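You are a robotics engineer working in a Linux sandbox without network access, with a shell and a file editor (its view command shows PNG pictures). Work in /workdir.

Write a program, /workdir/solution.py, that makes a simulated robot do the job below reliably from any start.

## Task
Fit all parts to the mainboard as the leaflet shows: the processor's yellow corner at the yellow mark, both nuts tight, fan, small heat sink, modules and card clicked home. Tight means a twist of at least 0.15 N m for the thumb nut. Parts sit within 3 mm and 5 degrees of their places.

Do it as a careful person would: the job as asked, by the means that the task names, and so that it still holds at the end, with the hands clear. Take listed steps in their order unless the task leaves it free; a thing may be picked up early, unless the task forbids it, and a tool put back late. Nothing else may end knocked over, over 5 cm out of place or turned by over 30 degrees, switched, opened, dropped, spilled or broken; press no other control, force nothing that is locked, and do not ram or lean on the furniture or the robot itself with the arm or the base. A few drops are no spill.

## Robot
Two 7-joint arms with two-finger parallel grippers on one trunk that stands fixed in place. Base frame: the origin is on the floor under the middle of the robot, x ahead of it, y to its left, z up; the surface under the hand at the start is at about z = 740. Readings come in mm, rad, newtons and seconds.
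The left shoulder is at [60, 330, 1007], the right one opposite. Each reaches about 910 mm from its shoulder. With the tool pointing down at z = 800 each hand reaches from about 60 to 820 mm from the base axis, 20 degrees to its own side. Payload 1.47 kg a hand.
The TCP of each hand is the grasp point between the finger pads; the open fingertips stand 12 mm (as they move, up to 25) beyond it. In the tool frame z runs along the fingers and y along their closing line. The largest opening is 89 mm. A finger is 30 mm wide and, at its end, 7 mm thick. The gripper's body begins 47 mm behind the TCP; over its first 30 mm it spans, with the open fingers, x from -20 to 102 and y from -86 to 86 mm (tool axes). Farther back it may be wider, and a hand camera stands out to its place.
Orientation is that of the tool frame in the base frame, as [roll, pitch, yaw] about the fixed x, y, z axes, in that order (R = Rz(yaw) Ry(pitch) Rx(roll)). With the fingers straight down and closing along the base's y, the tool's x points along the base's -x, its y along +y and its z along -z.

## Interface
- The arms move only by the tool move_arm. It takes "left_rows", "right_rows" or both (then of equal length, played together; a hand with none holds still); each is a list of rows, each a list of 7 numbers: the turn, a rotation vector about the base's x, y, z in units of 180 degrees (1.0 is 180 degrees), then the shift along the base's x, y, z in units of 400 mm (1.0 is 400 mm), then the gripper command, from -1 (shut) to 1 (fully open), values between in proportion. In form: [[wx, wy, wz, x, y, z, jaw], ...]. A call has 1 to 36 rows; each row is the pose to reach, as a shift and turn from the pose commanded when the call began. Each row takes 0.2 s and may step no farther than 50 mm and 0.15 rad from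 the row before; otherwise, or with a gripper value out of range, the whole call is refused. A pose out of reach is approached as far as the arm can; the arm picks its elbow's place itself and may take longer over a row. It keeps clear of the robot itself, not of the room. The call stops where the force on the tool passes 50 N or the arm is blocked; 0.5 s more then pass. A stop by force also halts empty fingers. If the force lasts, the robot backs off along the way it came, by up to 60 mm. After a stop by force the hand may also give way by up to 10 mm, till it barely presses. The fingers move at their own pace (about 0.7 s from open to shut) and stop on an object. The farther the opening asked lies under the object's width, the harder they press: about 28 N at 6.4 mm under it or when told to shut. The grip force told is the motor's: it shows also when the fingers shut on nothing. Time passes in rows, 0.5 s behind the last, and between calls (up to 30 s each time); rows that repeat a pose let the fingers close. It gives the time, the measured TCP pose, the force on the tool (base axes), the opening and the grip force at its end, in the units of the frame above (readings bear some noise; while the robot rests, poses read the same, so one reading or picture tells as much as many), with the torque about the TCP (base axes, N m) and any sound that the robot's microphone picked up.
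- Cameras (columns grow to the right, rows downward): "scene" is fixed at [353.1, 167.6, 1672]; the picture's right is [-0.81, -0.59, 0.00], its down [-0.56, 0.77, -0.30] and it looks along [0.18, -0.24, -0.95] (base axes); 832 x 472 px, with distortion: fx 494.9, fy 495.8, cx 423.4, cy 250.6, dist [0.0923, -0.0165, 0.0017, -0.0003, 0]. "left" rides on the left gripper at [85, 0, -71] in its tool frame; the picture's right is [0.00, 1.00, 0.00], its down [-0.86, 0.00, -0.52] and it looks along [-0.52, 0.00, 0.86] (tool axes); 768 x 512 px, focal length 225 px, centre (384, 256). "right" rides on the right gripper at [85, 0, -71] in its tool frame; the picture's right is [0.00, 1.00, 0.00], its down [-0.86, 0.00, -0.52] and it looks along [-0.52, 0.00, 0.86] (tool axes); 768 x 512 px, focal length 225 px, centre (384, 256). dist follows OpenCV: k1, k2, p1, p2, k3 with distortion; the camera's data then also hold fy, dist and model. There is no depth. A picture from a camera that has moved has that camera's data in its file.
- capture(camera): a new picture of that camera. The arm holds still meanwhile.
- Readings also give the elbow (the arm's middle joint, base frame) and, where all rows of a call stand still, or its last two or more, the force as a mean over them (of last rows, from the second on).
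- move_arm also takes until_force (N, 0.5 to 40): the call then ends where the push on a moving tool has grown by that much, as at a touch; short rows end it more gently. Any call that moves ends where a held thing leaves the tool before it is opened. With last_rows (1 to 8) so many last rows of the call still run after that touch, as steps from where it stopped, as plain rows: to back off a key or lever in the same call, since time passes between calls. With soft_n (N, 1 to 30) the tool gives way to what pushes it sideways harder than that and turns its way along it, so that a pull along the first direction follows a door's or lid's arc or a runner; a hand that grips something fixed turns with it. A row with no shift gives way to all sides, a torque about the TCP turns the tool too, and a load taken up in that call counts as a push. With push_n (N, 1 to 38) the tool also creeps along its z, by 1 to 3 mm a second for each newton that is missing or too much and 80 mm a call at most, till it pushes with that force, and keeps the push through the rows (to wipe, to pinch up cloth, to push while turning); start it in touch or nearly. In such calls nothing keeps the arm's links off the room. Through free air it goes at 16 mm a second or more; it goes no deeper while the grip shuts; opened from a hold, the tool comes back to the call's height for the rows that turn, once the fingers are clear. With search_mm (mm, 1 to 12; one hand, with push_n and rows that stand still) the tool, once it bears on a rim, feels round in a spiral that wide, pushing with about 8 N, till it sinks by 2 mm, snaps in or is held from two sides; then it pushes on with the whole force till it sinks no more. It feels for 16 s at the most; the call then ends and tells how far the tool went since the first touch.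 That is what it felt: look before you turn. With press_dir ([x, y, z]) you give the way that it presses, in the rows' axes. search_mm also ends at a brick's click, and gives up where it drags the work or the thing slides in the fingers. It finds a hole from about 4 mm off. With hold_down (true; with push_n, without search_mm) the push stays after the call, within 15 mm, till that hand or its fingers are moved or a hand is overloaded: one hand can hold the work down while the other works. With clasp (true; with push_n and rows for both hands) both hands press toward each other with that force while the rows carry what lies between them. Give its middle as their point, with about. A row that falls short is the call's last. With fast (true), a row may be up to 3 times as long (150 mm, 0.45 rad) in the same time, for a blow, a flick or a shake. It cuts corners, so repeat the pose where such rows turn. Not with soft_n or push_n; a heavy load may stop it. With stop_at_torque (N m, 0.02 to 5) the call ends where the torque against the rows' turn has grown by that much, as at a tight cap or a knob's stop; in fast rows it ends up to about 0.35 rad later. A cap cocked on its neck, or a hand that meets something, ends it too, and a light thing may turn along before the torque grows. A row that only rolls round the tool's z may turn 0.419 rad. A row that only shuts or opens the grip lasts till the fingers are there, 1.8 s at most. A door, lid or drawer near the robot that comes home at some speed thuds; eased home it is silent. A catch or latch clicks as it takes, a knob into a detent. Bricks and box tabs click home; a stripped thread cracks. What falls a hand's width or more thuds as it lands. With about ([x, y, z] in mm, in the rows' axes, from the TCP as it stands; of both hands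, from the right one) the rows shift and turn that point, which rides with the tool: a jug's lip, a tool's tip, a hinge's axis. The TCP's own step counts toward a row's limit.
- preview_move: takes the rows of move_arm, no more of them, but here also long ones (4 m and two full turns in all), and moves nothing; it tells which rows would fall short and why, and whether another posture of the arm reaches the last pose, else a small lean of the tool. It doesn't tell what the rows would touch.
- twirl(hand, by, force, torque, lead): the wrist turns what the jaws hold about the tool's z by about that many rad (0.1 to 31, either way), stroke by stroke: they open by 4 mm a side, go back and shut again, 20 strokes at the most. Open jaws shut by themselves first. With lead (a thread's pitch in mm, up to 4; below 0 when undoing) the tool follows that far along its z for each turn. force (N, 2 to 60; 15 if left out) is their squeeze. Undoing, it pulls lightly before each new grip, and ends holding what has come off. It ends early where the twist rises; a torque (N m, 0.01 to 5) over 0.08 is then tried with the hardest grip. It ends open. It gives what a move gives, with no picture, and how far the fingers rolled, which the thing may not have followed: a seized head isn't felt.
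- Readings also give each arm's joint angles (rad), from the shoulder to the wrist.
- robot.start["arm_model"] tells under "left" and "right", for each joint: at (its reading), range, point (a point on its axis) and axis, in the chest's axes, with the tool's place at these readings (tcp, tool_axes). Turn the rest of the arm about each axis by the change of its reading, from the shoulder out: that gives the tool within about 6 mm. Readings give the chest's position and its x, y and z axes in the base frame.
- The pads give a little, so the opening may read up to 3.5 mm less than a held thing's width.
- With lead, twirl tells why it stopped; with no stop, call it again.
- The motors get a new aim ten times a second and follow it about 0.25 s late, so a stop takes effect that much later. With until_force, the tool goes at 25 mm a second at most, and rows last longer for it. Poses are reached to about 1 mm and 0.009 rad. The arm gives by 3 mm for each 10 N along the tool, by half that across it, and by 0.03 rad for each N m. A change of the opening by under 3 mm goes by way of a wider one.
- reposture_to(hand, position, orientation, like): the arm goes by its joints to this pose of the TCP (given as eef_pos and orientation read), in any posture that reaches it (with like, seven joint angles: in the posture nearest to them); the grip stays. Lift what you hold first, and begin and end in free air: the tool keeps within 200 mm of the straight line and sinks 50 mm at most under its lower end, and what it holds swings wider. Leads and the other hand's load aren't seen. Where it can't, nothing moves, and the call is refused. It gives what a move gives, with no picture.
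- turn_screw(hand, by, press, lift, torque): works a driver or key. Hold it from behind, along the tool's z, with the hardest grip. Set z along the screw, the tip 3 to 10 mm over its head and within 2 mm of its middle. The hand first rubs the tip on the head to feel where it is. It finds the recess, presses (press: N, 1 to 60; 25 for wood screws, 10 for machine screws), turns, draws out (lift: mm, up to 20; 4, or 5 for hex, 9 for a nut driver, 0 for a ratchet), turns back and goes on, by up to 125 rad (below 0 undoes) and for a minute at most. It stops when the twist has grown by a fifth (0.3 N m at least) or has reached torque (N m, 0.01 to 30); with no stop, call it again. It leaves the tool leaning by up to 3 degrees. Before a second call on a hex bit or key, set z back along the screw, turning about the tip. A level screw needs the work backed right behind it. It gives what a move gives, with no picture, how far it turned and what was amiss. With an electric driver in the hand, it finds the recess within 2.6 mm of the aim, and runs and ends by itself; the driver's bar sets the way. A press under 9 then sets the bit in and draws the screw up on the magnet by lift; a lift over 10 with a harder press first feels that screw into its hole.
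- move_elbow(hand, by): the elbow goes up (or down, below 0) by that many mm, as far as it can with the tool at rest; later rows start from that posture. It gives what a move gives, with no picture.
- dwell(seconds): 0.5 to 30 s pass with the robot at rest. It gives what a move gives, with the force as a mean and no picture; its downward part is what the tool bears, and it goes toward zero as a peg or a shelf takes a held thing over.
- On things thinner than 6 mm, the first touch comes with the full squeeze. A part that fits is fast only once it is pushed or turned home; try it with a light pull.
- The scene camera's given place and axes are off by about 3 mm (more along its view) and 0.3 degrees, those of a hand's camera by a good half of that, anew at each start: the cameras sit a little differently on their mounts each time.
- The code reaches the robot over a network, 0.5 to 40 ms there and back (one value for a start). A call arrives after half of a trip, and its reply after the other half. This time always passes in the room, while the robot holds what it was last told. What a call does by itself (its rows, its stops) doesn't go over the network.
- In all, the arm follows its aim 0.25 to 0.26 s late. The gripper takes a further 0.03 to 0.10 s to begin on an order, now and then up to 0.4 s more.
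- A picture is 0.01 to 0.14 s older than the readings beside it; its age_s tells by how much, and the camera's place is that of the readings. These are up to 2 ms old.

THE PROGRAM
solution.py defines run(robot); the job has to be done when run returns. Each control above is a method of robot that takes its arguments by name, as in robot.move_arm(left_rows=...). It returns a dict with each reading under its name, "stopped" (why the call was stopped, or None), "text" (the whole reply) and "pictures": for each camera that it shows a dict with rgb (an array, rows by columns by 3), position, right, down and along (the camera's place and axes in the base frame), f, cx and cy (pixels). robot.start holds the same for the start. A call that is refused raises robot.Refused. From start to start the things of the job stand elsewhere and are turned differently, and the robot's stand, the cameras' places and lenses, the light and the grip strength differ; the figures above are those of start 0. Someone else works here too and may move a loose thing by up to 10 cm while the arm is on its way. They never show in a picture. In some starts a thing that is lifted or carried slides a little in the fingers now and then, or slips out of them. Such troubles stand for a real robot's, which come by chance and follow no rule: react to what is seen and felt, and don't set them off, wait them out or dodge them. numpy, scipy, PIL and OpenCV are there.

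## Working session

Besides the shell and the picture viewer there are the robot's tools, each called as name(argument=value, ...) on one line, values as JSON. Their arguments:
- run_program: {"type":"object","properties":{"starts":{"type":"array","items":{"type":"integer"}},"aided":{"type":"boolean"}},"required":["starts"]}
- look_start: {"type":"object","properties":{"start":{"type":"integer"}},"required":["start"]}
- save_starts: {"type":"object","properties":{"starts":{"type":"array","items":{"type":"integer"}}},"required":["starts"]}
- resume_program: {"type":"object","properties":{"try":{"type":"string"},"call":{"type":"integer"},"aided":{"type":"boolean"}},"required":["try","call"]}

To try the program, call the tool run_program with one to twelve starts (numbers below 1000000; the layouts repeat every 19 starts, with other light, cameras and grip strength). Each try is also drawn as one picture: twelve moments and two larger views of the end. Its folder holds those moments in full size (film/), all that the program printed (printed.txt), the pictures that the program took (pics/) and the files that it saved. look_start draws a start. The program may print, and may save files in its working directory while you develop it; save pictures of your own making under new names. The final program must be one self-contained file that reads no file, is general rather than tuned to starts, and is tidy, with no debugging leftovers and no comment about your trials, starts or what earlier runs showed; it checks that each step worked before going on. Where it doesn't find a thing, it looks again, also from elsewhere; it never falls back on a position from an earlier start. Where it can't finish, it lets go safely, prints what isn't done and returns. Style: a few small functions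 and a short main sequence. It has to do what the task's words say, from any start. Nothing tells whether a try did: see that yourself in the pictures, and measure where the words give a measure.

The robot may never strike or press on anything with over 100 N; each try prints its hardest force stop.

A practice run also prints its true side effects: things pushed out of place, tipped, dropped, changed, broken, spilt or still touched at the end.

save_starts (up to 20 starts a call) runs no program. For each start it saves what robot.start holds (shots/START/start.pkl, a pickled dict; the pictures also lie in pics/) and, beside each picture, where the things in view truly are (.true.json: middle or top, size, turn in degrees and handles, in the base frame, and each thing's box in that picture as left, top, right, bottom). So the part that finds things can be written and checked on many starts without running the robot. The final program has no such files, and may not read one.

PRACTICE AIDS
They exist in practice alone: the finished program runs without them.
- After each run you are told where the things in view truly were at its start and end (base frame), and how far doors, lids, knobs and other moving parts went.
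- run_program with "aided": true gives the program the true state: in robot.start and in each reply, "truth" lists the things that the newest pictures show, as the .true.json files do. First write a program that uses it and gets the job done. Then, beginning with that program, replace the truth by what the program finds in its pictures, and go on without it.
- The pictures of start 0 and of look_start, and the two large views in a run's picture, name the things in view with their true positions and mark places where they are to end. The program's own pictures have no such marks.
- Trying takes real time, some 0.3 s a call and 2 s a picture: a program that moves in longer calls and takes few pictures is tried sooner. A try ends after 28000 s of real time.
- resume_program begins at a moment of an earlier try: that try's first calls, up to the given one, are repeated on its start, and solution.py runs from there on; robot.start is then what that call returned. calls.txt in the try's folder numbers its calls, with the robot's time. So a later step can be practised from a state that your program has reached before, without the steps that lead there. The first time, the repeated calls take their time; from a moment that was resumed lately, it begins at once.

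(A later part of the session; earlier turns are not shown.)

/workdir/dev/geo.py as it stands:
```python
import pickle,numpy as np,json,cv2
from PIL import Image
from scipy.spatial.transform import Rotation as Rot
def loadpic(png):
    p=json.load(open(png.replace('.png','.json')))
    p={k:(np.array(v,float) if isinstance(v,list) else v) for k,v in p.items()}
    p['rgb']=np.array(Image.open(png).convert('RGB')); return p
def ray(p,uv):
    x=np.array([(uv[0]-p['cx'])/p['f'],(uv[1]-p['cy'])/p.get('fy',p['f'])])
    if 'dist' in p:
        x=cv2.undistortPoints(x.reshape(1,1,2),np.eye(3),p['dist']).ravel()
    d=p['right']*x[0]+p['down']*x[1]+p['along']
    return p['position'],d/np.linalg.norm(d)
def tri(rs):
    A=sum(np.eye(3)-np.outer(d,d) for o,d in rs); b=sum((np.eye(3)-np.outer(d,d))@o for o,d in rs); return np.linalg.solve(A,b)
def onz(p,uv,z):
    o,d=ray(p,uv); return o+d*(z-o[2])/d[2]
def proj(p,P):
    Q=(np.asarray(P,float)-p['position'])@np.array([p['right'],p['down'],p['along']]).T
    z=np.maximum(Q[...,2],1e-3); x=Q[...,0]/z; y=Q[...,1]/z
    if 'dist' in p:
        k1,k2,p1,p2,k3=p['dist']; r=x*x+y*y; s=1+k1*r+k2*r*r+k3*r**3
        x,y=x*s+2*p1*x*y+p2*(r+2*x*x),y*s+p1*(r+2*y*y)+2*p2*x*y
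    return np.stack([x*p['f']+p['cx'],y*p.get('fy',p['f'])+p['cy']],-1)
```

run_program(starts=[2])

```text
start 2: the program ran to its end; ended at 218 s after 206 calls; force stops 0; side effects: none; picture: runs/003_start2/film.png
truly, at the start (base frame, mm): mainboard middle [565.0, -25.0, 762.0], turned -95.0 degrees; processor middle [424.0, -167.0, 761.0], turned -95.0 degrees; large heat sink middle [636.0, -233.0, 755.0], turned -84.0 degrees; clock cell middle [476.0, -170.0, 758.0], turned -95.0 degrees; thumb nut middle [411.0, -220.0, 764.0], turned -95.0 degrees; thumb nut middle [457.0, -224.0, 764.0], turned -95.0 degrees; processor fan middle [717.0, 125.0, 747.0], turned -82.0 degrees; small heat sink middle [637.0, 175.0, 749.0], turned 163.0 degrees; flash module middle [519.0, -199.0, 767.0], turned -95.0 degrees; video card middle [509.0, 103.0, 777.0], turned 0.0 degrees; memory module middle [510.0, 176.0, 764.0], turned 0.0 degrees; memory module middle [510.0, 141.0, 764.0], turned 0.0 degrees; parts holder middle [465.0, -195.0, 751.0], turned -95.0 degrees; card holder middle [510.0, 141.0, 749.0], turned -90.0 degrees; large red button middle [508.0, 410.0, 755.0], turned -90.0 degrees; large green button middle [568.0, 410.0, 755.0], turned -90.0 degrees
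truly, at the end (base frame, mm): mainboard middle [565.0, -25.0, 762.0], turned -95.0 degrees; processor middle [424.0, -167.0, 761.0], turned -95.0 degrees; large heat sink middle [636.0, -233.0, 755.0], turned -84.0 degrees; clock cell middle [476.0, -170.0, 758.0], turned -95.0 degrees; thumb nut middle [411.0, -220.0, 764.0], turned -95.0 degrees; thumb nut middle [457.0, -224.0, 764.0], turned -95.0 degrees; processor fan middle [717.0, 125.0, 747.0], turned -82.0 degrees; small heat sink middle [637.0, 175.0, 749.0], turned 163.0 degrees; flash module middle [519.0, -199.0, 767.0], turned -95.0 degrees; video card middle [509.0, 103.0, 777.0], turned 0.0 degrees; memory module middle [510.0, 176.0, 764.0], turned 0.0 degrees; memory module middle [510.0, 141.0, 764.0], turned 0.0 degrees; parts holder middle [465.0, -195.0, 751.0], turned -95.0 degrees; blue plug middle [591.0, -334.0, 746.0], turned -90.0 degrees; blue lead middle [468.0, -373.0, 742.0]; large red button middle [508.0, 410.0, 755.0], turned -90.0 degrees
 -1.703, 0.894, -1.784] stop None t 206.2 []
right go [ 550. -200.  950.] at [ 531.9 -200.1  950.4] f [ 1.  -0.5  0.6] w 88.9 q [2.105, -0.75, -1.52, 1.943, -0.778, 1.335, -0.74] stop None t 209.5 []
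(740, -100, 770) {'stopped': None, 'text': 'every row is in reach', 'every row is in reach': '', 'pictures': {}}
(760, -100, 770) {'stopped': None, 'text': 'right hand would fall short: row 1 (row 1: joint 1 at its end (1 is at the shoulder); short by 11.0 mm and 0.0 rad; another posture of the arm reaches the last pose)', 'right hand would fall short': 'row 1 (row 1: joint 1 at its end (1 is at the shoulder); short by 11.0 mm and 0.0 rad; another posture of the arm reaches the last pose)', 'pictures': {}}
(780, -200, 770) {'stopped': None, 'text': 'every row is in reach', 'every row is in reach': '', 'pictures': {}}
(760, -330, 770) {'stopped': None, 'text': 'every row is in reach', 'every row is in reach': '', 'pictures': {}}
(700, 0, 770) {'stopped': None, 'text': 'right hand would fall short: row 1 (row 1: joint 1 at its end (1 is at the shoulder); short by 22.0 mm and 0.0 rad; another posture of the arm reaches the last pose)', 'right hand would fall short': 'row 1 (row 1: joint 1 at its end (1 is at the shoulder); short by 22.0 mm and 0.0 rad; another posture of the arm reaches the last pose)', 'pictures': {}}
(720, 0, 770) {'stopped': None, 'text': 'right hand would fall short: row 1 (row 1: joint 1 at its end (1 is at the shoulder); short by 40.0 mm and 0.0 rad; another posture of the arm reaches the last pose)', 'right hand would fall short': 'row 1 (row 1: joint 1 at its end (1 is at the shoulder); short by 40.0 mm and 0.0 rad; another posture of the arm reaches the last pose)', 'pictures': {}}
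right go [ 550. -200.  950.] at [ 531.9 -200.1  950.3] f [-0.7 -0.8  0.7] w 59.9 q [2.105, -0.75, -1.52, 1.943, -0.778, 1.335, -0.74] stop None t 211.4 []
right go [ 550. -200.  950.] at [ 531.9 -200.1  950.3] f [-0.3 -0.3  1. ] w 40.0 q [2.105, -0.75, -1.52, 1.943, -0.778, 1.335, -0.74] stop None t 213.1 []
right go [ 550. -200.  950.] at [ 531.9 -200.1  950.3] f [0.1 0.1 0.3] w 20.0 q [2.105, -0.75, -1.52, 1.943, -0.778, 1.335, -0.74] stop None t 214.9 []
right go [ 550. -200.  950.] at [ 531.9 -200.1  950.3] f [-0.7  0.5 -0.2] w 6.2 q [2.105, -0.75, -1.52, 1.943, -0.778, 1.335, -0.74] stop None t 216.6 []
right go [ 550. -200.  950.] at [ 531.9 -200.1  950.3] f [-0.1 -0.3  0.9] w 0.0 q [2.105, -0.75, -1.52, 1.943, -0.778, 1.335, -0.74] stop None t 218.3 []
```

```bash
cd /workdir; ls runs; cut -c1-200 runs/003_start2/printed.txt | awk 'NR%3==0' | head -30;  tail -12 runs/003_start2/printed.txt | cut -c1-700
```

```text
002_start2
003_start2
right go [615. -25. 815.] at [614.5 -23.9 816.4] f [ 0.2 -0.2 -0.1] w 88.9 q [1.047, 0.883, -0.778, 1.429, 0.654, 1.098, -2.991] stop None t 7.3 []
right go [565. -75. 815.] at [564.4 -76.  816.8] f [0.4 1.5 0. ] w 88.9 q [1.344, 0.862, -1.098, 1.77, 0.871, 1.082, -1.639] stop None t 15.6 []
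right go [515. -25. 815.] at [514.9 -24.9 813.8] f [-0.2  0.7 -0.1] w 88.9 q [1.609, 1.04, -1.312, 1.827, 1.091, 1.218, -0.061] stop None t 23.9 []
right go [565.  25. 815.] at [564.9  22.8 817.1] f [ 0.7 -0.5  0.5] w 88.9 q [1.442, 1.257, -1.388, 1.477, 1.234, 1.424, 1.592] stop None t 32.1 []
right go [ 465. -135.  810.] at [ 464.9 -134.2  810.6] f [0.8 0.  0.3] w 88.9 q [1.791, 1.159, -1.539, 2.203, 1.246, 1.306, 1.211] stop None t 38.1 []
right go [ 405. -195.  810.] at [ 405.  -193.4  810. ] f [ 0.1 -0.6 -0.3] w 88.9 q [1.986, 0.84, -1.604, 2.506, 1.065, 1.021, -0.391] stop None t 45.9 []
right go [ 465. -255.  810.] at [ 465.1 -254.9  811.3] f [0.  0.1 0.6] w 88.9 q [1.545, 0.419, -1.347, 2.412, 0.635, 0.738, -1.854] stop None t 53.7 []
right go [ 525. -195.  810.] at [ 525.7 -195.3  809.8] f [-0.9  0.1  0.3] w 88.9 q [0.841, 0.339, -0.571, 2.164, 0.281, 0.71, -3.06] stop None t 61.5 []
right go [ 692.4 -253.5  795. ] at [ 690.8 -254.1  794.8] f [0.4 0.2 0.3] w 88.9 q [0.49, 0.829, -0.511, 1.438, 0.445, 0.991, -2.923] stop None t 67.8 []
right go [ 636. -293.  795.] at [ 636.3 -293.1  795.9] f [-1.2 -0.6 -0.7] w 88.9 q [0.702, 0.737, -0.768, 1.74, 0.625, 0.929, -1.897] stop None t 74.8 []
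right go [ 350. -350. 1000.] at [ 349.9 -349.4  999.1] f [-0.3  0.1  0.6] w 88.9 q [0.857, -0.894, -0.679, 2.487, -0.513, 1.438, -1.11] stop None t 79.4 []
left go [490. 140. 830.] at [489.2 140.1 829.7] f [-0.3  0.2 -0.2] w 88.8 q [1.077, 0.257, -0.672, 2.218, 0.243, 0.737, -2.901] stop None t 86.6 []
left go [510. 120. 830.] at [510.1 118.8 829.8] f [-1.  -0.4  0.1] w 88.8 q [1.157, 0.374, -0.75, 2.105, 0.36, 0.789, -1.388] stop None t 94.6 []
left go [530. 140. 830.] at [530.7 139.7 831.4] f [ 0.  -0.5  0.8] w 88.8 q [1.129, 0.424, -0.792, 2.054, 0.412, 0.824, 0.094] stop None t 102.6 []
left go [510. 160. 830.] at [511.3 159.6 830.5] f [ 0.  -0.3  0.6] w 88.8 q [1.395, 0.483, -1.089, 2.143, 0.583, 0.846, 1.52] stop None t 110.6 []
left go [567. 175. 800.] at [566.6 174.9 800.8] f [ 0.   0.6 -0.3] w 88.8 q [0.922, 0.534, -0.674, 1.969, 0.459, 0.798, -0.014] stop None t 120.8 []
left go [637. 185. 780.] at [637.3 182.1 781.1] f [ 1.   0.8 -0.4] w 88.8 q [0.55, 0.684, -0.356, 1.679, 0.302, 0.834, -1.506] stop None t 128.8 []
left go [717. 135. 780.] at [716.1 133.3 780.5] f [ 0.5 -0.4  0.3] w 88.8 q [0.468, 1.004, -0.309, 1.096, 0.295, 1.082, -1.412] stop None t 136.3 []
left go [515. -25. 900.] at [515.1 -24.6 900. ] f [ 0.  -0.4 -0.3] w 88.8 q [1.157, 0.487, -0.595, 1.677, 0.3, 1.072, 0.466] stop None t 149.2 []
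left go [565. -55. 815.] at [564.3 -56.5 815.1] f [-0.7 -0.3 -0.3] w 88.8 q [1.182, 0.883, -0.761, 1.419, 0.642, 1.094, 1.88] stop None t 157.7 []
left go [450. 100. 950.] at [450.6  99.4 950. ] f [-0.9 -0.1  0.4] w 88.8 q [1.799, -0.105, -1.237, 2.128, -0.112, 1.052, -2.171] stop None t 168.9 []
left go [ 700.   70. 1010.] at [ 672.8   69.2 1007.9] f [ 0.1  0.1 -0.7] w 88.8 q [1.138, 0.393, -0.777, 1.782, 0.01, 0.517, -2.672] stop None t 175.6 []
left go [700.  70. 930.] at [672.1  72.  929.8] f [0.3 0.1 0.3] w 88.8 q [1.093, 0.494, -0.717, 1.887, 0.084, 0.321, -2.688] stop None t 179.9 []
left go [700.  70. 860.] at [672.7  69.6 860. ] f [-0.9 -0.4 -0.4] w 88.8 q [1.018, 0.618, -0.621, 1.913, 0.14, 0.175, -2.691] stop None t 184.7 []
right go [ 550. -200.  950.] at [ 549.1 -199.4  949.1] f [ 0.9 -0.2 -0.3] w 88.9 q [2.224, -0.473, -1.78, 1.901, -0.503, 1.185, -2.169] stop None t 191.4 []
right go [ 700. -130. 1010.] at [ 680.8 -130.5 1007.9] f [-0.3  0.2  0.5] w 88.9 q [2.4, -0.819, -1.651, 1.761, -1.384, 1.051, -2.03] stop None t 197.8 []
right go [ 700. -130.  930.] at [ 682.1 -129.5  932. ] f [-0.6 -0.3 -0.2] w 88.9 q [2.438, -0.894, -1.77, 1.833, -1.538, 0.963, -1.909] stop None t 202.8 []
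right go [ 700. -130.  860.] at [ 680.3 -129.6  858.7] f [0.5 0.6 0.3] w 88.9 q [2.492, -0.972, -1.899, 1.864, -1.703, 0.894, -1.784] stop None t 206.2 []
(760, -100, 770) {'stopped': None, 'text': 'right hand would fall short: row 1 (row 1: joint 1 at its end (1 is at the shoulder); short by 11.0 mm and 0.0 rad; another posture of the arm reaches the l
(700, 0, 770) {'stopped': None, 'text': 'right hand would fall short: row 1 (row 1: joint 1 at its end (1 is at the shoulder); short by 22.0 mm and 0.0 rad; another posture of the arm reaches the last
right go [ 550. -200.  950.] at [ 531.9 -200.1  950.4] f [ 1.  -0.5  0.6] w 88.9 q [2.105, -0.75, -1.52, 1.943, -0.778, 1.335, -0.74] stop None t 209.5 []
(740, -100, 770) {'stopped': None, 'text': 'every row is in reach', 'every row is in reach': '', 'pictures': {}}
(760, -100, 770) {'stopped': None, 'text': 'right hand would fall short: row 1 (row 1: joint 1 at its end (1 is at the shoulder); short by 11.0 mm and 0.0 rad; another posture of the arm reaches the last pose)', 'right hand would fall short': 'row 1 (row 1: joint 1 at its end (1 is at the shoulder); short by 11.0 mm and 0.0 rad; another posture of the arm reaches the last pose)', 'pictures': {}}
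(780, -200, 770) {'stopped': None, 'text': 'every row is in reach', 'every row is in reach': '', 'pictures': {}}
(760, -330, 770) {'stopped': None, 'text': 'every row is in reach', 'every row is in reach': '', 'pictures': {}}
(700, 0, 770) {'stopped': None, 'text': 'right hand would fall short: row 1 (row 1: joint 1 at its end (1 is at the shoulder); short by 22.0 mm and 0.0 rad; another posture of the arm reaches the last pose)', 'right hand would fall short': 'row 1 (row 1: joint 1 at its end (1 is at the shoulder); short by 22.0 mm and 0.0 rad; another posture of the arm reaches the last pose)', 'pictures': {}}
(720, 0, 770) {'stopped': None, 'text': 'right hand would fall short: row 1 (row 1: joint 1 at its end (1 is at the shoulder); short by 40.0 mm and 0.0 rad; another posture of the arm reaches the last pose)', 'right hand would fall short': 'row 1 (row 1: joint 1 at its end (1 is at the shoulder); short by 40.0 mm and 0.0 rad; another posture of the arm reaches the last pose)', 'pictures': {}}
right go [ 550. -200.  950.] at [ 531.9 -200.1  950.3] f [-0.7 -0.8  0.7] w 59.9 q [2.105, -0.75, -1.52, 1.943, -0.778, 1.335, -0.74] stop None t 211.4 []
right go [ 550. -200.  950.] at [ 531.9 -200.1  950.3] f [-0.3 -0.3  1. ] w 40.0 q [2.105, -0.75, -1.52, 1.943, -0.778, 1.335, -0.74] stop None t 213.1 []
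right go [ 550. -200.  950.] at [ 531.9 -200.1  950.3] f [0.1 0.1 0.3] w 20.0 q [2.105, -0.75, -1.52, 1.943, -0.778, 1.335, -0.74] stop None t 214.9 []
right go [ 550. -200.  950.] at [ 531.9 -200.1  950.3] f [-0.7  0.5 -0.2] w 6.2 q [2.105, -0.75, -1.52, 1.943, -0.778, 1.335, -0.74] stop None t 216.6 []
right go [ 550. -200.  950.] at [ 531.9 -200.1  950.3] f [-0.1 -0.3  0.9] w 0.0 q [2.105, -0.75, -1.52, 1.943, -0.778, 1.335, -0.74] stop None t 218.3 []
```

```bash
cd /workdir; cat >> dev/geo.py <<'EOF'
def Rz(a): return Rot.from_euler('z',a,degrees=True).as_matrix()
def ortho(p,c,yaw,z,half,res):
    hx,hy=(half,half) if np.isscalar(half) else half
    xs=np.arange(-hx,hx,res)+res/2; ys=hy-np.arange(0,2*hy,res)-res/2
    X,Y=np.meshgrid(xs,ys); P=np.stack([X,Y,0*X],-1)@Rz(yaw).T+[c[0],c[1],z]
    uv=proj(p,P).astype(np.float32)
    return cv2.remap(p['rgb'],uv[...,0],uv[...,1],cv2.INTER_CUBIC),P,uv
def loadview(f):
    rep,cap=pickle.load(open(f,'rb')); (n,p),=cap['pictures'].items(); p=dict(p); p['hand']=n
    p['tp']=np.array(rep[n+'_eef_pos']); p['tR']=Rot.from_euler('xyz',rep[n+'_orientation']).as_matrix(); p['name']=f; return p
def corrected(p,x):
    A=np.array([p['right'],p['down'],p['along']]).T
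    u,_,v=np.linalg.svd(A); A=u@v
    q=dict(p); q['position']=p['position']+A@x[:3]; B=A@Rot.from_rotvec(x[3:6]/100).as_matrix()
    q['right'],q['down'],q['along']=B.T
    if len(x)>6: q['f']=p['f']+x[6]
    if len(x)>7: q['cx']=p['cx']+x[7]; q['cy']=p['cy']+x[8]
    return q
EOF
cat > dev/ba.py <<'EOF'
import sys,glob; sys.path.insert(0,'dev')
from geo import *
from scipy.optimize import least_squares
np.set_printoptions(precision=2,suppress=True,linewidth=150)
def run(pattern):
    V=[loadview(f) for f in sorted(glob.glob(pattern))]
    for v in V:
        A=v['tR'].T@np.array([v['right'],v['down'],v['along']]).T
        print(v['name'][-12:],v['tR'].T@(v['position']-v['tp']),A[:,2].round(4),v['age_s'])
    sift=cv2.SIFT_create(contrastThreshold=0.02)
    F=[]
    for v in V:
        im,P,uv=ortho(v,(565,-25),-95,750,95,0.33)
        g=cv2.cvtColor(im,cv2.COLOR_RGB2GRAY); k,d=sift.detectAndCompute(g,None)
        pts=np.array([a.pt for a in k],np.float32)
        u=cv2.remap(uv,pts[:,:1],pts[:,1:],cv2.INTER_LINEAR)[:,0]
        F.append((pts,u,d))
    M=[]
    for i in range(len(V)):
        for j in range(i):
            m=cv2.BFMatcher().knnMatch(F[i][2],F[j][2],2)
            for a,b in m:
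                if a.distance<0.75*b.distance and np.linalg.norm(F[i][0][a.queryIdx]-F[j][0][a.trainIdx])<25:
                    M.append((i,j,*F[i][1][a.queryIdx],*F[j][1][a.trainIdx]))
    M=np.array(M); print(len(M)); I=M[:,0].astype(int); J=M[:,1].astype(int)
    def rays(W,idx,uv):
        o=np.array([w['position'] for w in W])[idx]; A=np.array([[w['right'],w['down'],w['along']] for w in W])[idx]
        w=W[0]; d=np.einsum('nk,nkj->nj',np.c_[(uv[:,0]-w['cx'])/w['f'],(uv[:,1]-w['cy'])/w['f'],np.ones(len(uv))],A)
        return o,d
    def res(x,per=False):
        W=[corrected(v,x[1:10]) for v in V]
        if per: W=[corrected(w,x[10+6*i:16+6*i]) for i,w in enumerate(W)]
        o,d=rays(W,I,M[:,2:4]); a=o+d*((x[0]-o[:,2])/d[:,2])[:,None]
        o,d=rays(W,J,M[:,4:6]); b=o+d*((x[0]-o[:,2])/d[:,2])[:,None]
        r=(a-b)[:,:2].ravel()
        return np.r_[r,x[10:]*0.3,x[1:7]*0.1,x[7:10]*FIX]
    for FIX in (0.01,100):
        x=np.r_[750,np.zeros(9)]
        for s in (2,0.5,0.2): x=least_squares(res,x,loss='cauchy',f_scale=s).x
        r=res(x)[:2*len(M)]; print('fix',FIX,x,np.median(abs(r)))
        x2=least_squares(res,np.r_[x,np.zeros(6*len(V))],loss='cauchy',f_scale=0.2,args=(True,),max_nfev=30).x
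        r=res(x2,True)[:2*len(M)]; print(x2[:10],np.median(abs(r))); 
        if FIX<1: print(x2[10:].reshape(-1,6))
run('runs/003_start2/board_*.pkl'); run('runs/003_start2/boardl_*.pkl')
EOF
python3 dev/ba.py
```

```text
board_00.pkl [ 84.86   0.11 -71.37] [-0.52  0.    0.86] 0.095
board_01.pkl [ 84.96   0.21 -71.37] [-0.52  0.    0.86] 0.119
board_02.pkl [ 84.8    0.11 -71.1 ] [-0.52  0.    0.86] 0.11
board_03.pkl [ 85.4    0.22 -71.  ] [-0.52  0.    0.86] 0.119
board_04.pkl [ 85.3    0.12 -71.1 ] [-0.52  0.    0.86] 0.12
board_05.pkl [ 85.     0.02 -71.  ] [-0.52 -0.    0.86] 0.121
board_06.pkl [ 85.29  -0.27 -71.06] [-0.52  0.    0.86] 0.112
board_07.pkl [ 85.29  -0.12 -71.36] [-0.52  0.    0.86] 0.093
board_08.pkl [ 84.99  -0.27 -71.26] [-0.52  0.    0.85] 0.108
board_09.pkl [ 85.11   0.08 -71.15] [-0.52  0.    0.86] 0.093
board_10.pkl [ 84.51  -0.01 -71.15] [-0.52  0.    0.86] 0.117
board_11.pkl [ 84.91   0.08 -71.15] [-0.52  0.    0.86] 0.109
2754
fix 0.01 [778.62   1.01  10.91 -19.16  -0.21  -0.13   0.15  -0.32  -0.51  -0.48] 0.22678994239720396
[ 265.11   -0.46 -274.68  494.99  -11.13    1.6    -2.18   39.29   -0.44   26.48] 0.09752222479814421
[[  0.11 -28.19  17.65   0.42   0.41   0.2 ]
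 [ -0.4   -0.   -13.06  -0.22   0.1    0.04]
 [ -1.91  26.3    0.41  -0.17   0.05  -0.07]
 [  0.47 -27.99  15.95   0.19  -0.09  -0.13]
 [  0.95  -0.66 -13.46   0.17  -0.11  -0.13]
 [ -0.4   24.95   0.31   0.05  -0.01   0.02]
 [  0.38 -27.37  17.5    0.22  -0.01  -0.01]
 [  0.32   1.47 -13.26   0.    -0.12  -0.1 ]
 [ -0.94  26.67   0.15  -0.08   0.02  -0.14]
 [  0.44 -27.18  16.96  -0.34   0.03  -0.01]
 [  0.     1.51 -11.56  -0.33   0.01  -0.05]
 [ -0.75  27.03   1.11  -0.27  -0.12  -0.17]]
fix 100 [757.99   1.02   0.42  -1.68  -0.3    0.06   0.15   0.    -0.    -0.  ] 0.2399576384257216
[827.87  -0.01   0.09  86.16   0.4    0.39  -0.15   0.    -0.     0.  ] 6.308600467264114e-05
oardl_00.pkl [ 85.    -0.71 -70.9 ] [-0.52  0.    0.86] 0.115
oardl_01.pkl [ 84.9   -0.71 -70.7 ] [-0.52  0.    0.86] 0.106
oardl_02.pkl [ 85.84   0.12 -70.83] [-0.52  0.    0.85] 0.095
oardl_03.pkl [ 86.04  -0.16 -70.83] [-0.52  0.    0.86] 0.109
oardl_04.pkl [ 85.     0.83 -70.8 ] [-0.52 -0.    0.86] 0.101
oardl_05.pkl [ 85.     0.68 -70.8 ] [-0.52  0.    0.86] 0.091
755
fix 0.01 [808.77   0.25  28.11 -45.64   0.01   0.23  -0.26   0.35  -0.76   0.04] 0.28006275889940113
[ 282.85   -0.27 -277.83  494.01  -12.36    1.92   -2.71   44.04   -0.54   30.26] 0.08895698868718682
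[[  0.11 -26.06  23.51  -0.    -0.03  -0.14]
 [ -0.25  20.29  -5.    -0.4    0.2    0.04]
 [  2.12 -24.42  23.43  -0.23   0.03  -0.04]
 [ -0.93  21.1   -4.79   0.08  -0.09  -0.18]
 [  0.41 -23.15  23.46   0.36   0.    -0.09]
 [ -0.12  20.31  -5.49   0.22  -0.06   0.05]]
fix 100 [797.81   1.38  22.42 -36.07  -0.01  -0.4    0.73   0.    -0.    -0.  ] 0.29740098994750497
[ 313.77    0.78 -283.99  532.99   -0.07   -0.17   -0.37    0.     -0.      0.  ] 7.049631715005944e-05
```

```bash
cd /workdir; cat > dev/ba.py <<'EOF'
import sys,glob; sys.path.insert(0,'dev')
from geo import *
from scipy.optimize import least_squares
np.set_printoptions(precision=2,suppress=True,linewidth=150)
def run(pattern):
    V=[loadview(f) for f in sorted(glob.glob(pattern))]
    sift=cv2.SIFT_create(contrastThreshold=0.01)
    F=[]
    for v in V:
        im,P,uv=ortho(v,(565,-25),-95,750,85,0.33)
        g=cv2.cvtColor(im,cv2.COLOR_RGB2GRAY); k,d=sift.detectAndCompute(g,None)
        ok=[i for i,a in enumerate(k) if a.size<7]
        pts=np.array([k[i].pt for i in ok],np.float32); d=d[ok]
        u=cv2.remap(uv,pts[:,:1],pts[:,1:],cv2.INTER_LINEAR)[:,0]
        F.append((pts,u,d))
    M=[]
    for i in range(len(V)):
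        for j in range(i):
            m=cv2.BFMatcher().knnMatch(F[i][2],F[j][2],2)
            for a,b in m:
                if a.distance<0.8*b.distance and np.linalg.norm(F[i][0][a.queryIdx]-F[j][0][a.trainIdx])<20:
                    M.append((i,j,*F[i][1][a.queryIdx],*F[j][1][a.trainIdx]))
    M=np.array(M); print(len(M)); I=M[:,0].astype(int); J=M[:,1].astype(int)
    def rays(W,idx,uv):
        o=np.array([w['position'] for w in W])[idx]; A=np.array([[w['right'],w['down'],w['along']] for w in W])[idx]
        w=W[0]; d=np.einsum('nk,nkj->nj',np.c_[(uv[:,0]-w['cx'])/w['f'],(uv[:,1]-w['cy'])/w['f'],np.ones(len(uv))],A)
        return o,d
    def res(x,per=False,zs=False):
        W=[corrected(v,x[:9]) for v in V]
        if per: W=[corrected(w,x[9+6*i:15+6*i]) for i,w in enumerate(W)]
        o,d=rays(W,I,M[:,2:4]); o2,d2=rays(W,J,M[:,4:6])
        if zs:
            return np.array([tri([(a,b/np.linalg.norm(b)),(c,e/np.linalg.norm(e))]) for a,b,c,e in zip(o,d,o2,d2)])
        a=o+d*((750-o[:,2])/d[:,2])[:,None];  b=o2+d2*((750-o2[:,2])/d2[:,2])[:,None]
        r=(a-b)[:,:2].ravel()
        return np.r_[r,x[9:]*0.3,x[:6]*0.05,x[6:9]*FIX]
    for FIX in (0.01,100):
        x=np.zeros(9)
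        for s in (2,0.5,0.2): x=least_squares(res,x,loss='soft_l1',f_scale=s).x
        x=least_squares(res,x,loss='cauchy',f_scale=0.2).x
        r=res(x)[:2*len(M)]; print('fix',FIX,x,np.median(abs(r)))
    A=np.array([[0,1,0],[-.8547,0,-.519],[-.519,0,.8547]]).T
    print('tool offset',A@x[:3], 'x',list(x.round(3)))
    x2=least_squares(res,np.r_[x,np.zeros(6*len(V))],loss='cauchy',f_scale=0.2,args=(True,),max_nfev=30).x
    r=res(x2,True)[:2*len(M)]; print(x2[:9],np.median(abs(r))); print(x2[9:].reshape(-1,6))
    print(np.histogram(res(x,zs=True)[:,2],np.arange(745,762,0.5)))
run('runs/003_start2/board_*.pkl'); run('runs/003_start2/boardl_*.pkl')
EOF
python3 dev/ba.py
```

```text
3748
fix 0.01 [ 0.96 -3.85  5.37 -0.21 -0.06  0.12 -0.41 -0.4  -0.5 ] 0.21256260276888383
fix 100 [ 0.98 -3.7   5.11 -0.31  0.08  0.14 -0.   -0.   -0.  ] 0.21892175024970584
tool offset [0.51 0.98 6.29] x [np.float64(0.982), np.float64(-3.701), np.float64(5.108), np.float64(-0.314), np.float64(0.085), np.float64(0.142), np.float64(-0.0), np.float64(-0.001), np.float64(-0.0)]
[  0.42 -39.57 153.08  -0.47   3.57  -4.92   0.     0.     0.  ] 0.0014221732159409584
[[  0.71 -45.55  56.45   0.     0.     0.  ]
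 [ -0.78  -1.31 -17.07   0.     0.     0.  ]
 [ -4.41  46.8   -0.19  -0.     0.     0.  ]
 [ -0.29 -44.87  53.15   0.    -0.    -0.  ]
 [  0.64  -2.71 -17.53  -0.    -0.    -0.  ]
 [ -2.4   45.08   0.72  -0.     0.     0.  ]
 [ -0.02 -44.78  55.28   0.    -0.    -0.  ]
 [  0.1   -0.   -18.84  -0.    -0.    -0.  ]
 [ -2.41  47.27  -1.2    0.     0.    -0.  ]
 [ -0.03 -44.25  54.14   0.    -0.     0.  ]
 [  0.07   0.08 -15.35   0.    -0.    -0.  ]
 [ -2.72  47.82   0.4   -0.    -0.    -0.  ]]
(array([ 15,  22,  15,  19,  25,  43,  55, 112, 327, 921, 848, 323, 142,  63,  41,  24,  24,  24,  28,  59,  39,  32,  20,  23,  21,  22,  19,  13,
        25,  21,  27,  14,  17]), array([745. , 745.5, 746. , 746.5, 747. , 747.5, 748. , 748.5, 749. , 749.5, 750. , 750.5, 751. , 751.5, 752. , 752.5, 753. , 753.5, 754. , 754.5,
       755. , 755.5, 756. , 756.5, 757. , 757.5, 758. , 758.5, 759. , 759.5, 760. , 760.5, 761. , 761.5]))
1005
fix 0.01 [ 0.52 -2.17  4.57 -0.02  0.07  0.1   0.29 -0.5   0.18] 0.2450131561073512
fix 100 [ 1.32 -2.22  4.72  0.   -0.39  0.79  0.   -0.    0.  ] 0.25359338301132084
tool offset [-0.55  1.32  5.19] x [np.float64(1.315), np.float64(-2.222), np.float64(4.721), np.float64(0.002), np.float64(-0.387), np.float64(0.791), np.float64(0.0), np.float64(-0.0), np.float64(0.0)]
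[  0.99 -23.61 145.03   1.57  -0.    -0.33  -0.    -0.    -0.  ] 0.00788891948974424
[[ -0.32 -63.71  63.27   0.    -0.    -0.  ]
 [  0.37  -0.33  -0.16  -0.     0.     0.  ]
 [  1.6  -59.99  62.92   0.     0.     0.  ]
 [ -0.48   0.91   0.12  -0.    -0.    -0.  ]
 [  0.03 -57.68  63.15   0.     0.     0.  ]
 [  0.06   0.96   0.01  -0.     0.     0.  ]]
(array([  3,   1,   3,   3,   8,   8,  23,  38,  84, 241, 158,  68,  43,  19,  13,   8,  13,  12,   9,  26,  26,  11,   8,  10,   5,   6,   8,  14,
        11,  12,   9,  11,   7]), array([745. , 745.5, 746. , 746.5, 747. , 747.5, 748. , 748.5, 749. , 749.5, 750. , 750.5, 751. , 751.5, 752. , 752.5, 753. , 753.5, 754. , 754.5,
       755. , 755.5, 756. , 756.5, 757. , 757.5, 758. , 758.5, 759. , 759.5, 760. , 760.5, 761. , 761.5]))
```

```bash
cd /workdir; sed -i "s/p=dict(p); p\['hand'\]=n/p=dict(p); p['hand']=n; p['cx']-=0.5; p['cy']-=0.5/" dev/geo.py; sed -i 's/750/755.5/g; /x2=least/d; /x2\[9:\]/d; /histogram/d' dev/ba.py; sed -i "s/list(x.round(3))/x.round(3).tolist()/" dev/ba.py; python3 dev/ba.py
```

```text
4223
fix 0.01 [ 0.98 -1.04  0.7  -0.22 -0.09  0.14 -0.42  0.06  0.  ] 0.23484079207241848
fix 100 [ 0.98 -0.99  0.43 -0.18 -0.11  0.13 -0.    0.    0.  ] 0.234559030134033
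tool offset [0.62 0.98 0.88] x [0.978, -0.992, 0.43, -0.184, -0.108, 0.131, -0.0, 0.0, 0.0]
1028
fix 0.01 [ 0.41  0.57  0.1  -0.04  0.14 -0.05 -0.05 -0.1   0.55] 0.262384647908366
fix 100 [ 0.46  0.49 -0.02  0.11  0.14  0.   -0.   -0.    0.  ] 0.26580853651524095
tool offset [-0.41  0.46 -0.28] x [0.464, 0.493, -0.024, 0.114, 0.139, 0.001, -0.0, -0.0, 0.0]
```

```bash
cd /workdir; cat >> dev/geo.py <<'EOF'
CAL={'right':np.array([0.978,-0.992,0.43,-0.184,-0.108,0.131]),'left':np.array([0.464,0.493,-0.024,0.114,0.139,0.001])}
import glob
def views(pat,run='runs/003_start2/'):
    V=[loadview(f) for f in sorted(glob.glob(run+pat))]
    return [corrected(v,CAL[v['hand']]) for v in V]
def grid(im,half,res,step=10,c=(0,0)):
    hx,hy=(half,half) if np.isscalar(half) else half
    im=np.ascontiguousarray(im); o=im.copy()
    for x in np.arange(np.ceil((c[0]-hx)/step)*step,c[0]+hx,step):
        u=int(round((x-c[0]+hx)/res-0.5)); cv2.line(o,(u,0),(u,im.shape[0]),(255,0,255),1); cv2.putText(im,'%g'%x,(u+2,12),0,0.4,(255,255,0),1);cv2.putText(o,'%g'%x,(u+2,12),0,0.4,(255,255,0),1)
    for y in np.arange(np.ceil((c[1]-hy)/step)*step,c[1]+hy,step):
        u=int(round((hy-y+c[1])/res-0.5)); cv2.line(o,(0,u),(im.shape[1],u),(255,0,255),1); cv2.putText(im,'%g'%y,(2,u-2),0,0.4,(255,255,0),1);cv2.putText(o,'%g'%y,(2,u-2),0,0.4,(255,255,0),1)
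    return cv2.addWeighted(im,0.7,o,0.3,0)
def visible(v,uv):
    u,w=uv[...,0],uv[...,1]
    return (u>2)&(u<765)&(w>2)&((w<290)|((abs(u-384)<75)&(w<420)))
def stack(V,c,yaw,z,half,res,mode='median'):
    S=[]
    for v in V:
        im,P,uv=ortho(v,c,yaw,z,half,res); im=im.astype(np.float32); im[~visible(v,uv)]=np.nan; S.append(im)
    import warnings; warnings.simplefilter('ignore')
    m=np.nanmedian(S,0) if mode=='median' else np.nanmean(S,0)
    return np.nan_to_num(m).astype(np.uint8)
EOF
python3 - <<'EOF'
import sys; sys.path.insert(0,'dev')
from geo import *
V=views('board_*.pkl'); V=[v for v in V if v['tp'][2]<850]
im=stack(V,(565,-25),-95,755.5,95,0.14)
Image.fromarray(grid(im,95,0.14)).save('/tmp/m.png')
EOF
```

```text
(no output)
```

View /tmp/m.png

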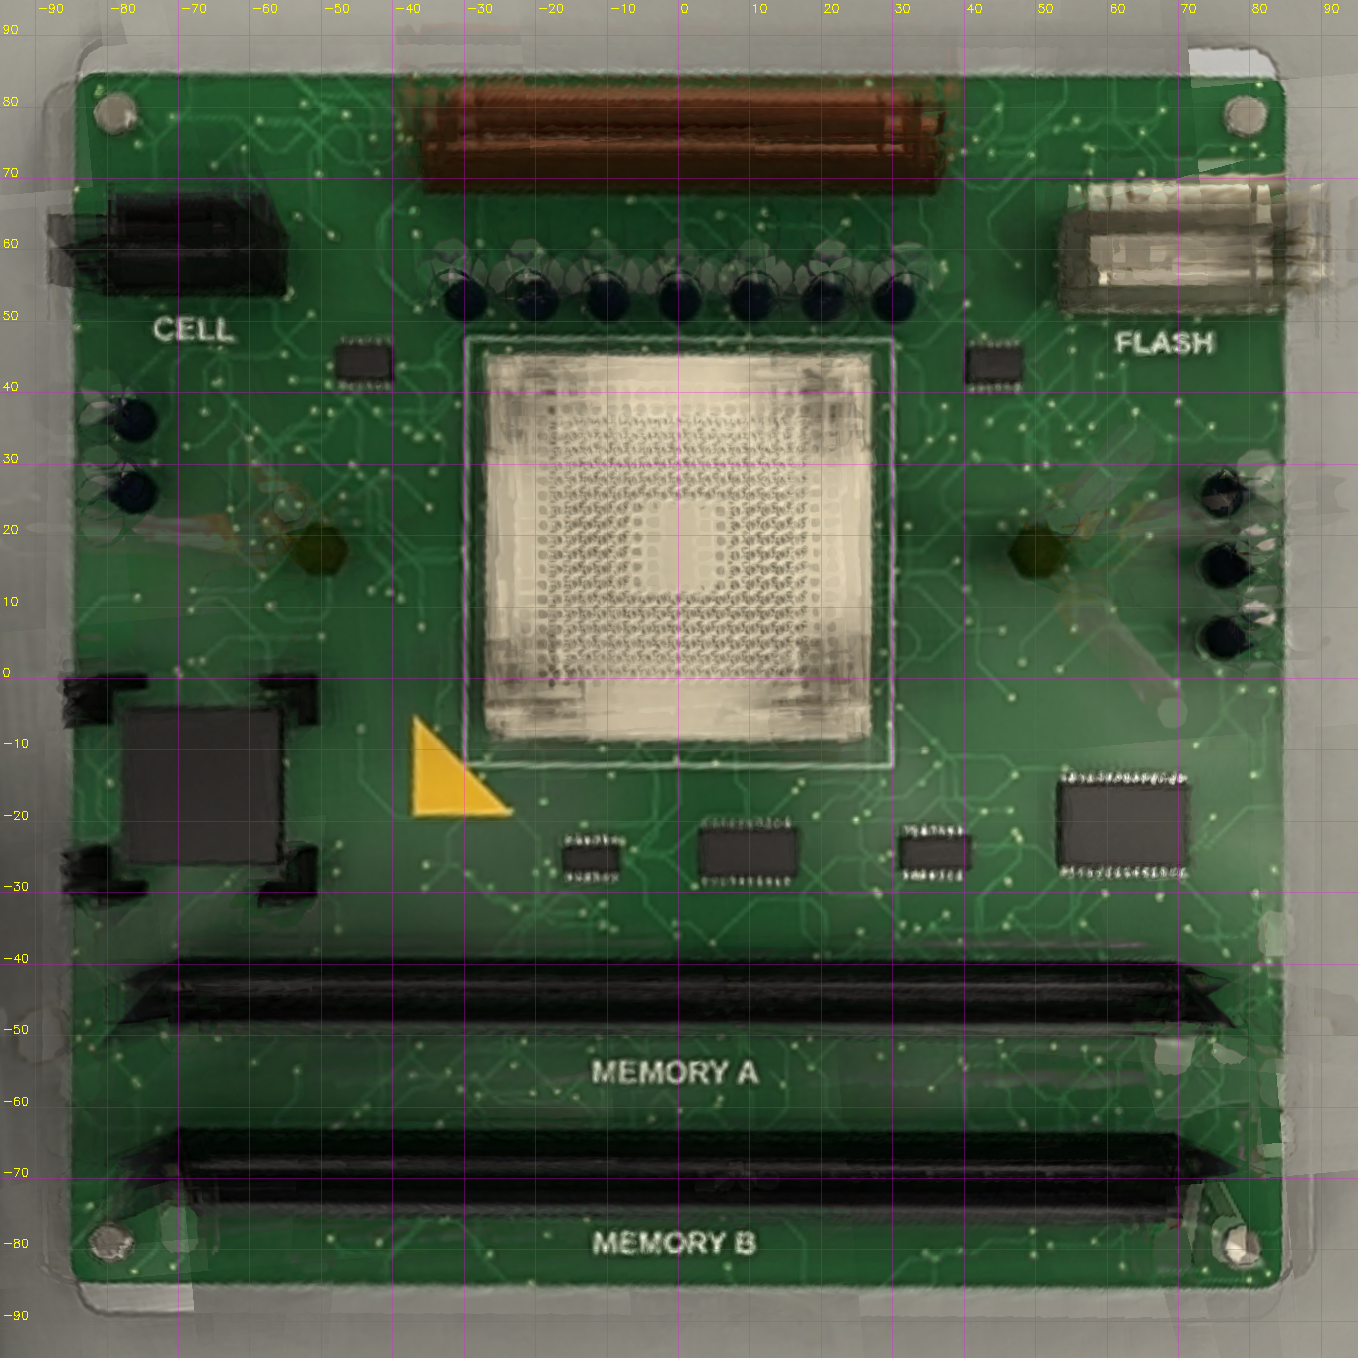

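```bash
cd /workdir; cat >> dev/geo.py <<'EOF'
def zoom(v,P,fov_mm,size=400,up=(0,0,1)):
    """virtual camera at v's position looking at P"""
    a=np.asarray(P,float)-v['position']; d=np.linalg.norm(a); a/=d
    r=np.cross(a,up); 
    if np.linalg.norm(r)<0.2: r=-v['right']+a*(a@v['right'])
    r/=np.linalg.norm(r); dn=np.cross(a,r)
    w,h=(size,size) if np.isscalar(size) else size
    q=dict(position=v['position'],right=r,down=dn,along=a,f=w*d/fov_mm,cx=w/2-.5,cy=h/2-.5)
    U,W=np.meshgrid(np.arange(w),np.arange(h))
    pts=v['position']+100*(a+r*((U-q['cx'])/q['f'])[...,None]+dn*((W-q['cy'])/q['f'])[...,None])
    uv=proj(v,pts).astype(np.float32); q['rgb']=cv2.remap(v['rgb'],uv[...,0],uv[...,1],cv2.INTER_CUBIC); return q
def tile(ims,cols,out='/tmp/m.png'):
    h=max(i.shape[0] for i in ims); w=max(i.shape[1] for i in ims)
    W=np.zeros((h*((len(ims)+cols-1)//cols),w*cols,3),np.uint8)
    for k,i in enumerate(ims): W[h*(k//cols):h*(k//cols)+i.shape[0],w*(k%cols):w*(k%cols)+i.shape[1]]=i
    Image.fromarray(W).save(out)
def gam(im,g=0.6): return (255*(im/255.)**g).astype(np.uint8)
def world(c,yaw,P): return np.asarray(P,float)@Rz(yaw).T+np.array([c[0],c[1],740])
def best(V,P,n):
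    V=[v for v in V if visible(v,proj(v,P))]
    return sorted(V,key=lambda v:(P-v['position'])@v['along'])[:n]
EOF
python3 - <<'EOF'
import sys; sys.path.insert(0,'dev')
from geo import *
V=views('board*.pkl'); ims=[]
for p,f in [((-68,58,22),50),((68,58,22),55),((-66,-15,18),55),((0,18,20),75)]:
    P=world((565,-25),-95.2,p)
    for v in best(V,P,4): ims.append(gam(zoom(v,P,f,380)['rgb']))
tile(ims,4)
EOF
```

```text
(no output)
```

View /tmp/m.png

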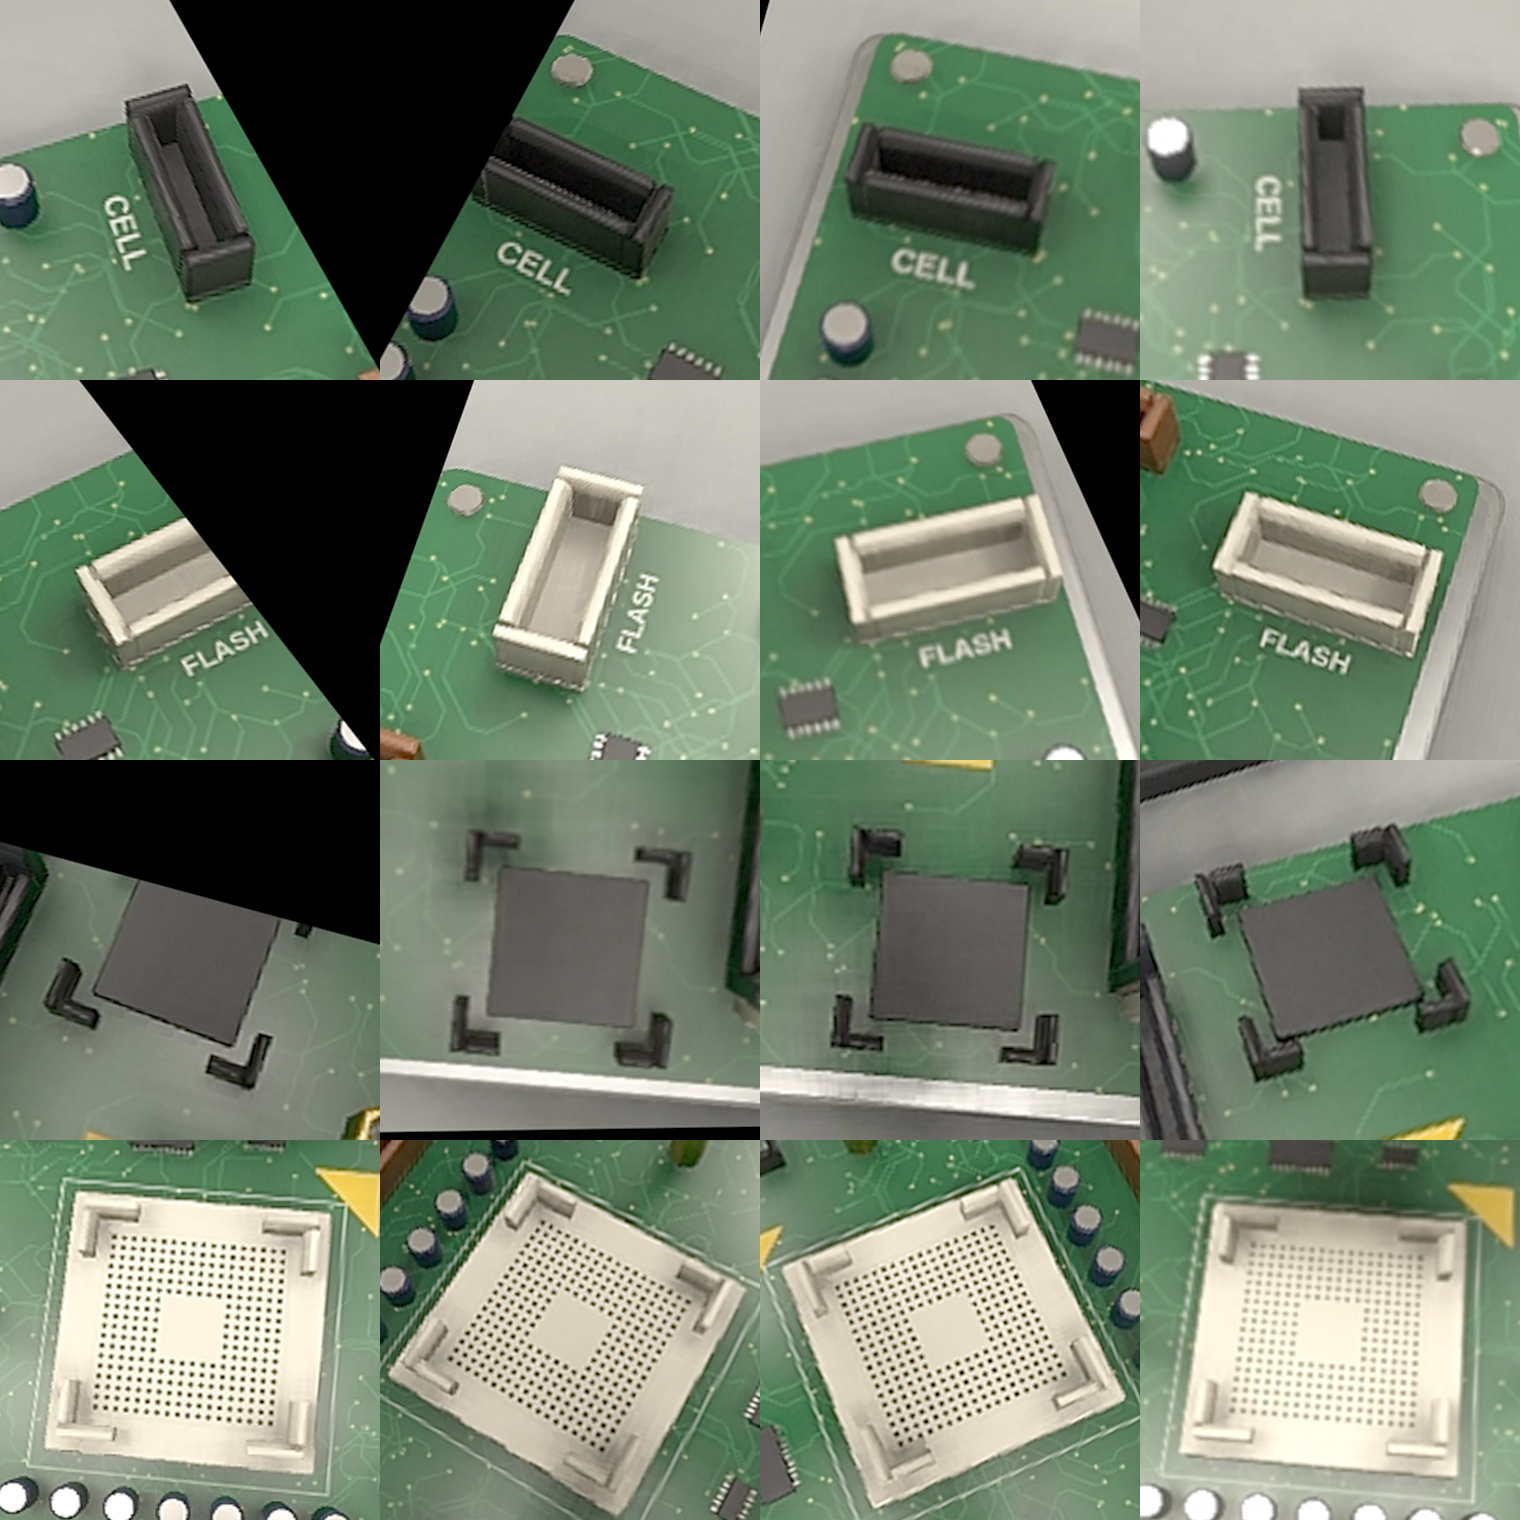

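```bash
cd /workdir; python3 - <<'EOF'
import sys; sys.path.insert(0,'dev')
from geo import *
V=views('*_[0-9][0-9].pkl'); ims=[]
def side(V,P,n):
    V=[v for v in V if visible(v,proj(v,P)) and (P-v['position'])@v['along']>40]
    def key(v):
        d=P-v['position']; r=np.linalg.norm(d); return d@v['along']+250*abs(d[2])/r
    return sorted(V,key=key)[:n]
for P,f in [((424,-167,758),65),((476,-170,758),45),((411,-220,764),55),((636,-233,755),125),((717,125,747),80)]:
    P=np.array(P,float)
    for v in side([v for v in V if np.linalg.norm(v['position']-P)<190],P,3)+best(V,P,3)[2:]: ims.append(gam(zoom(v,P,f,(380,300))['rgb']))
tile(ims,4)
EOF
```

```text
(no output)
```

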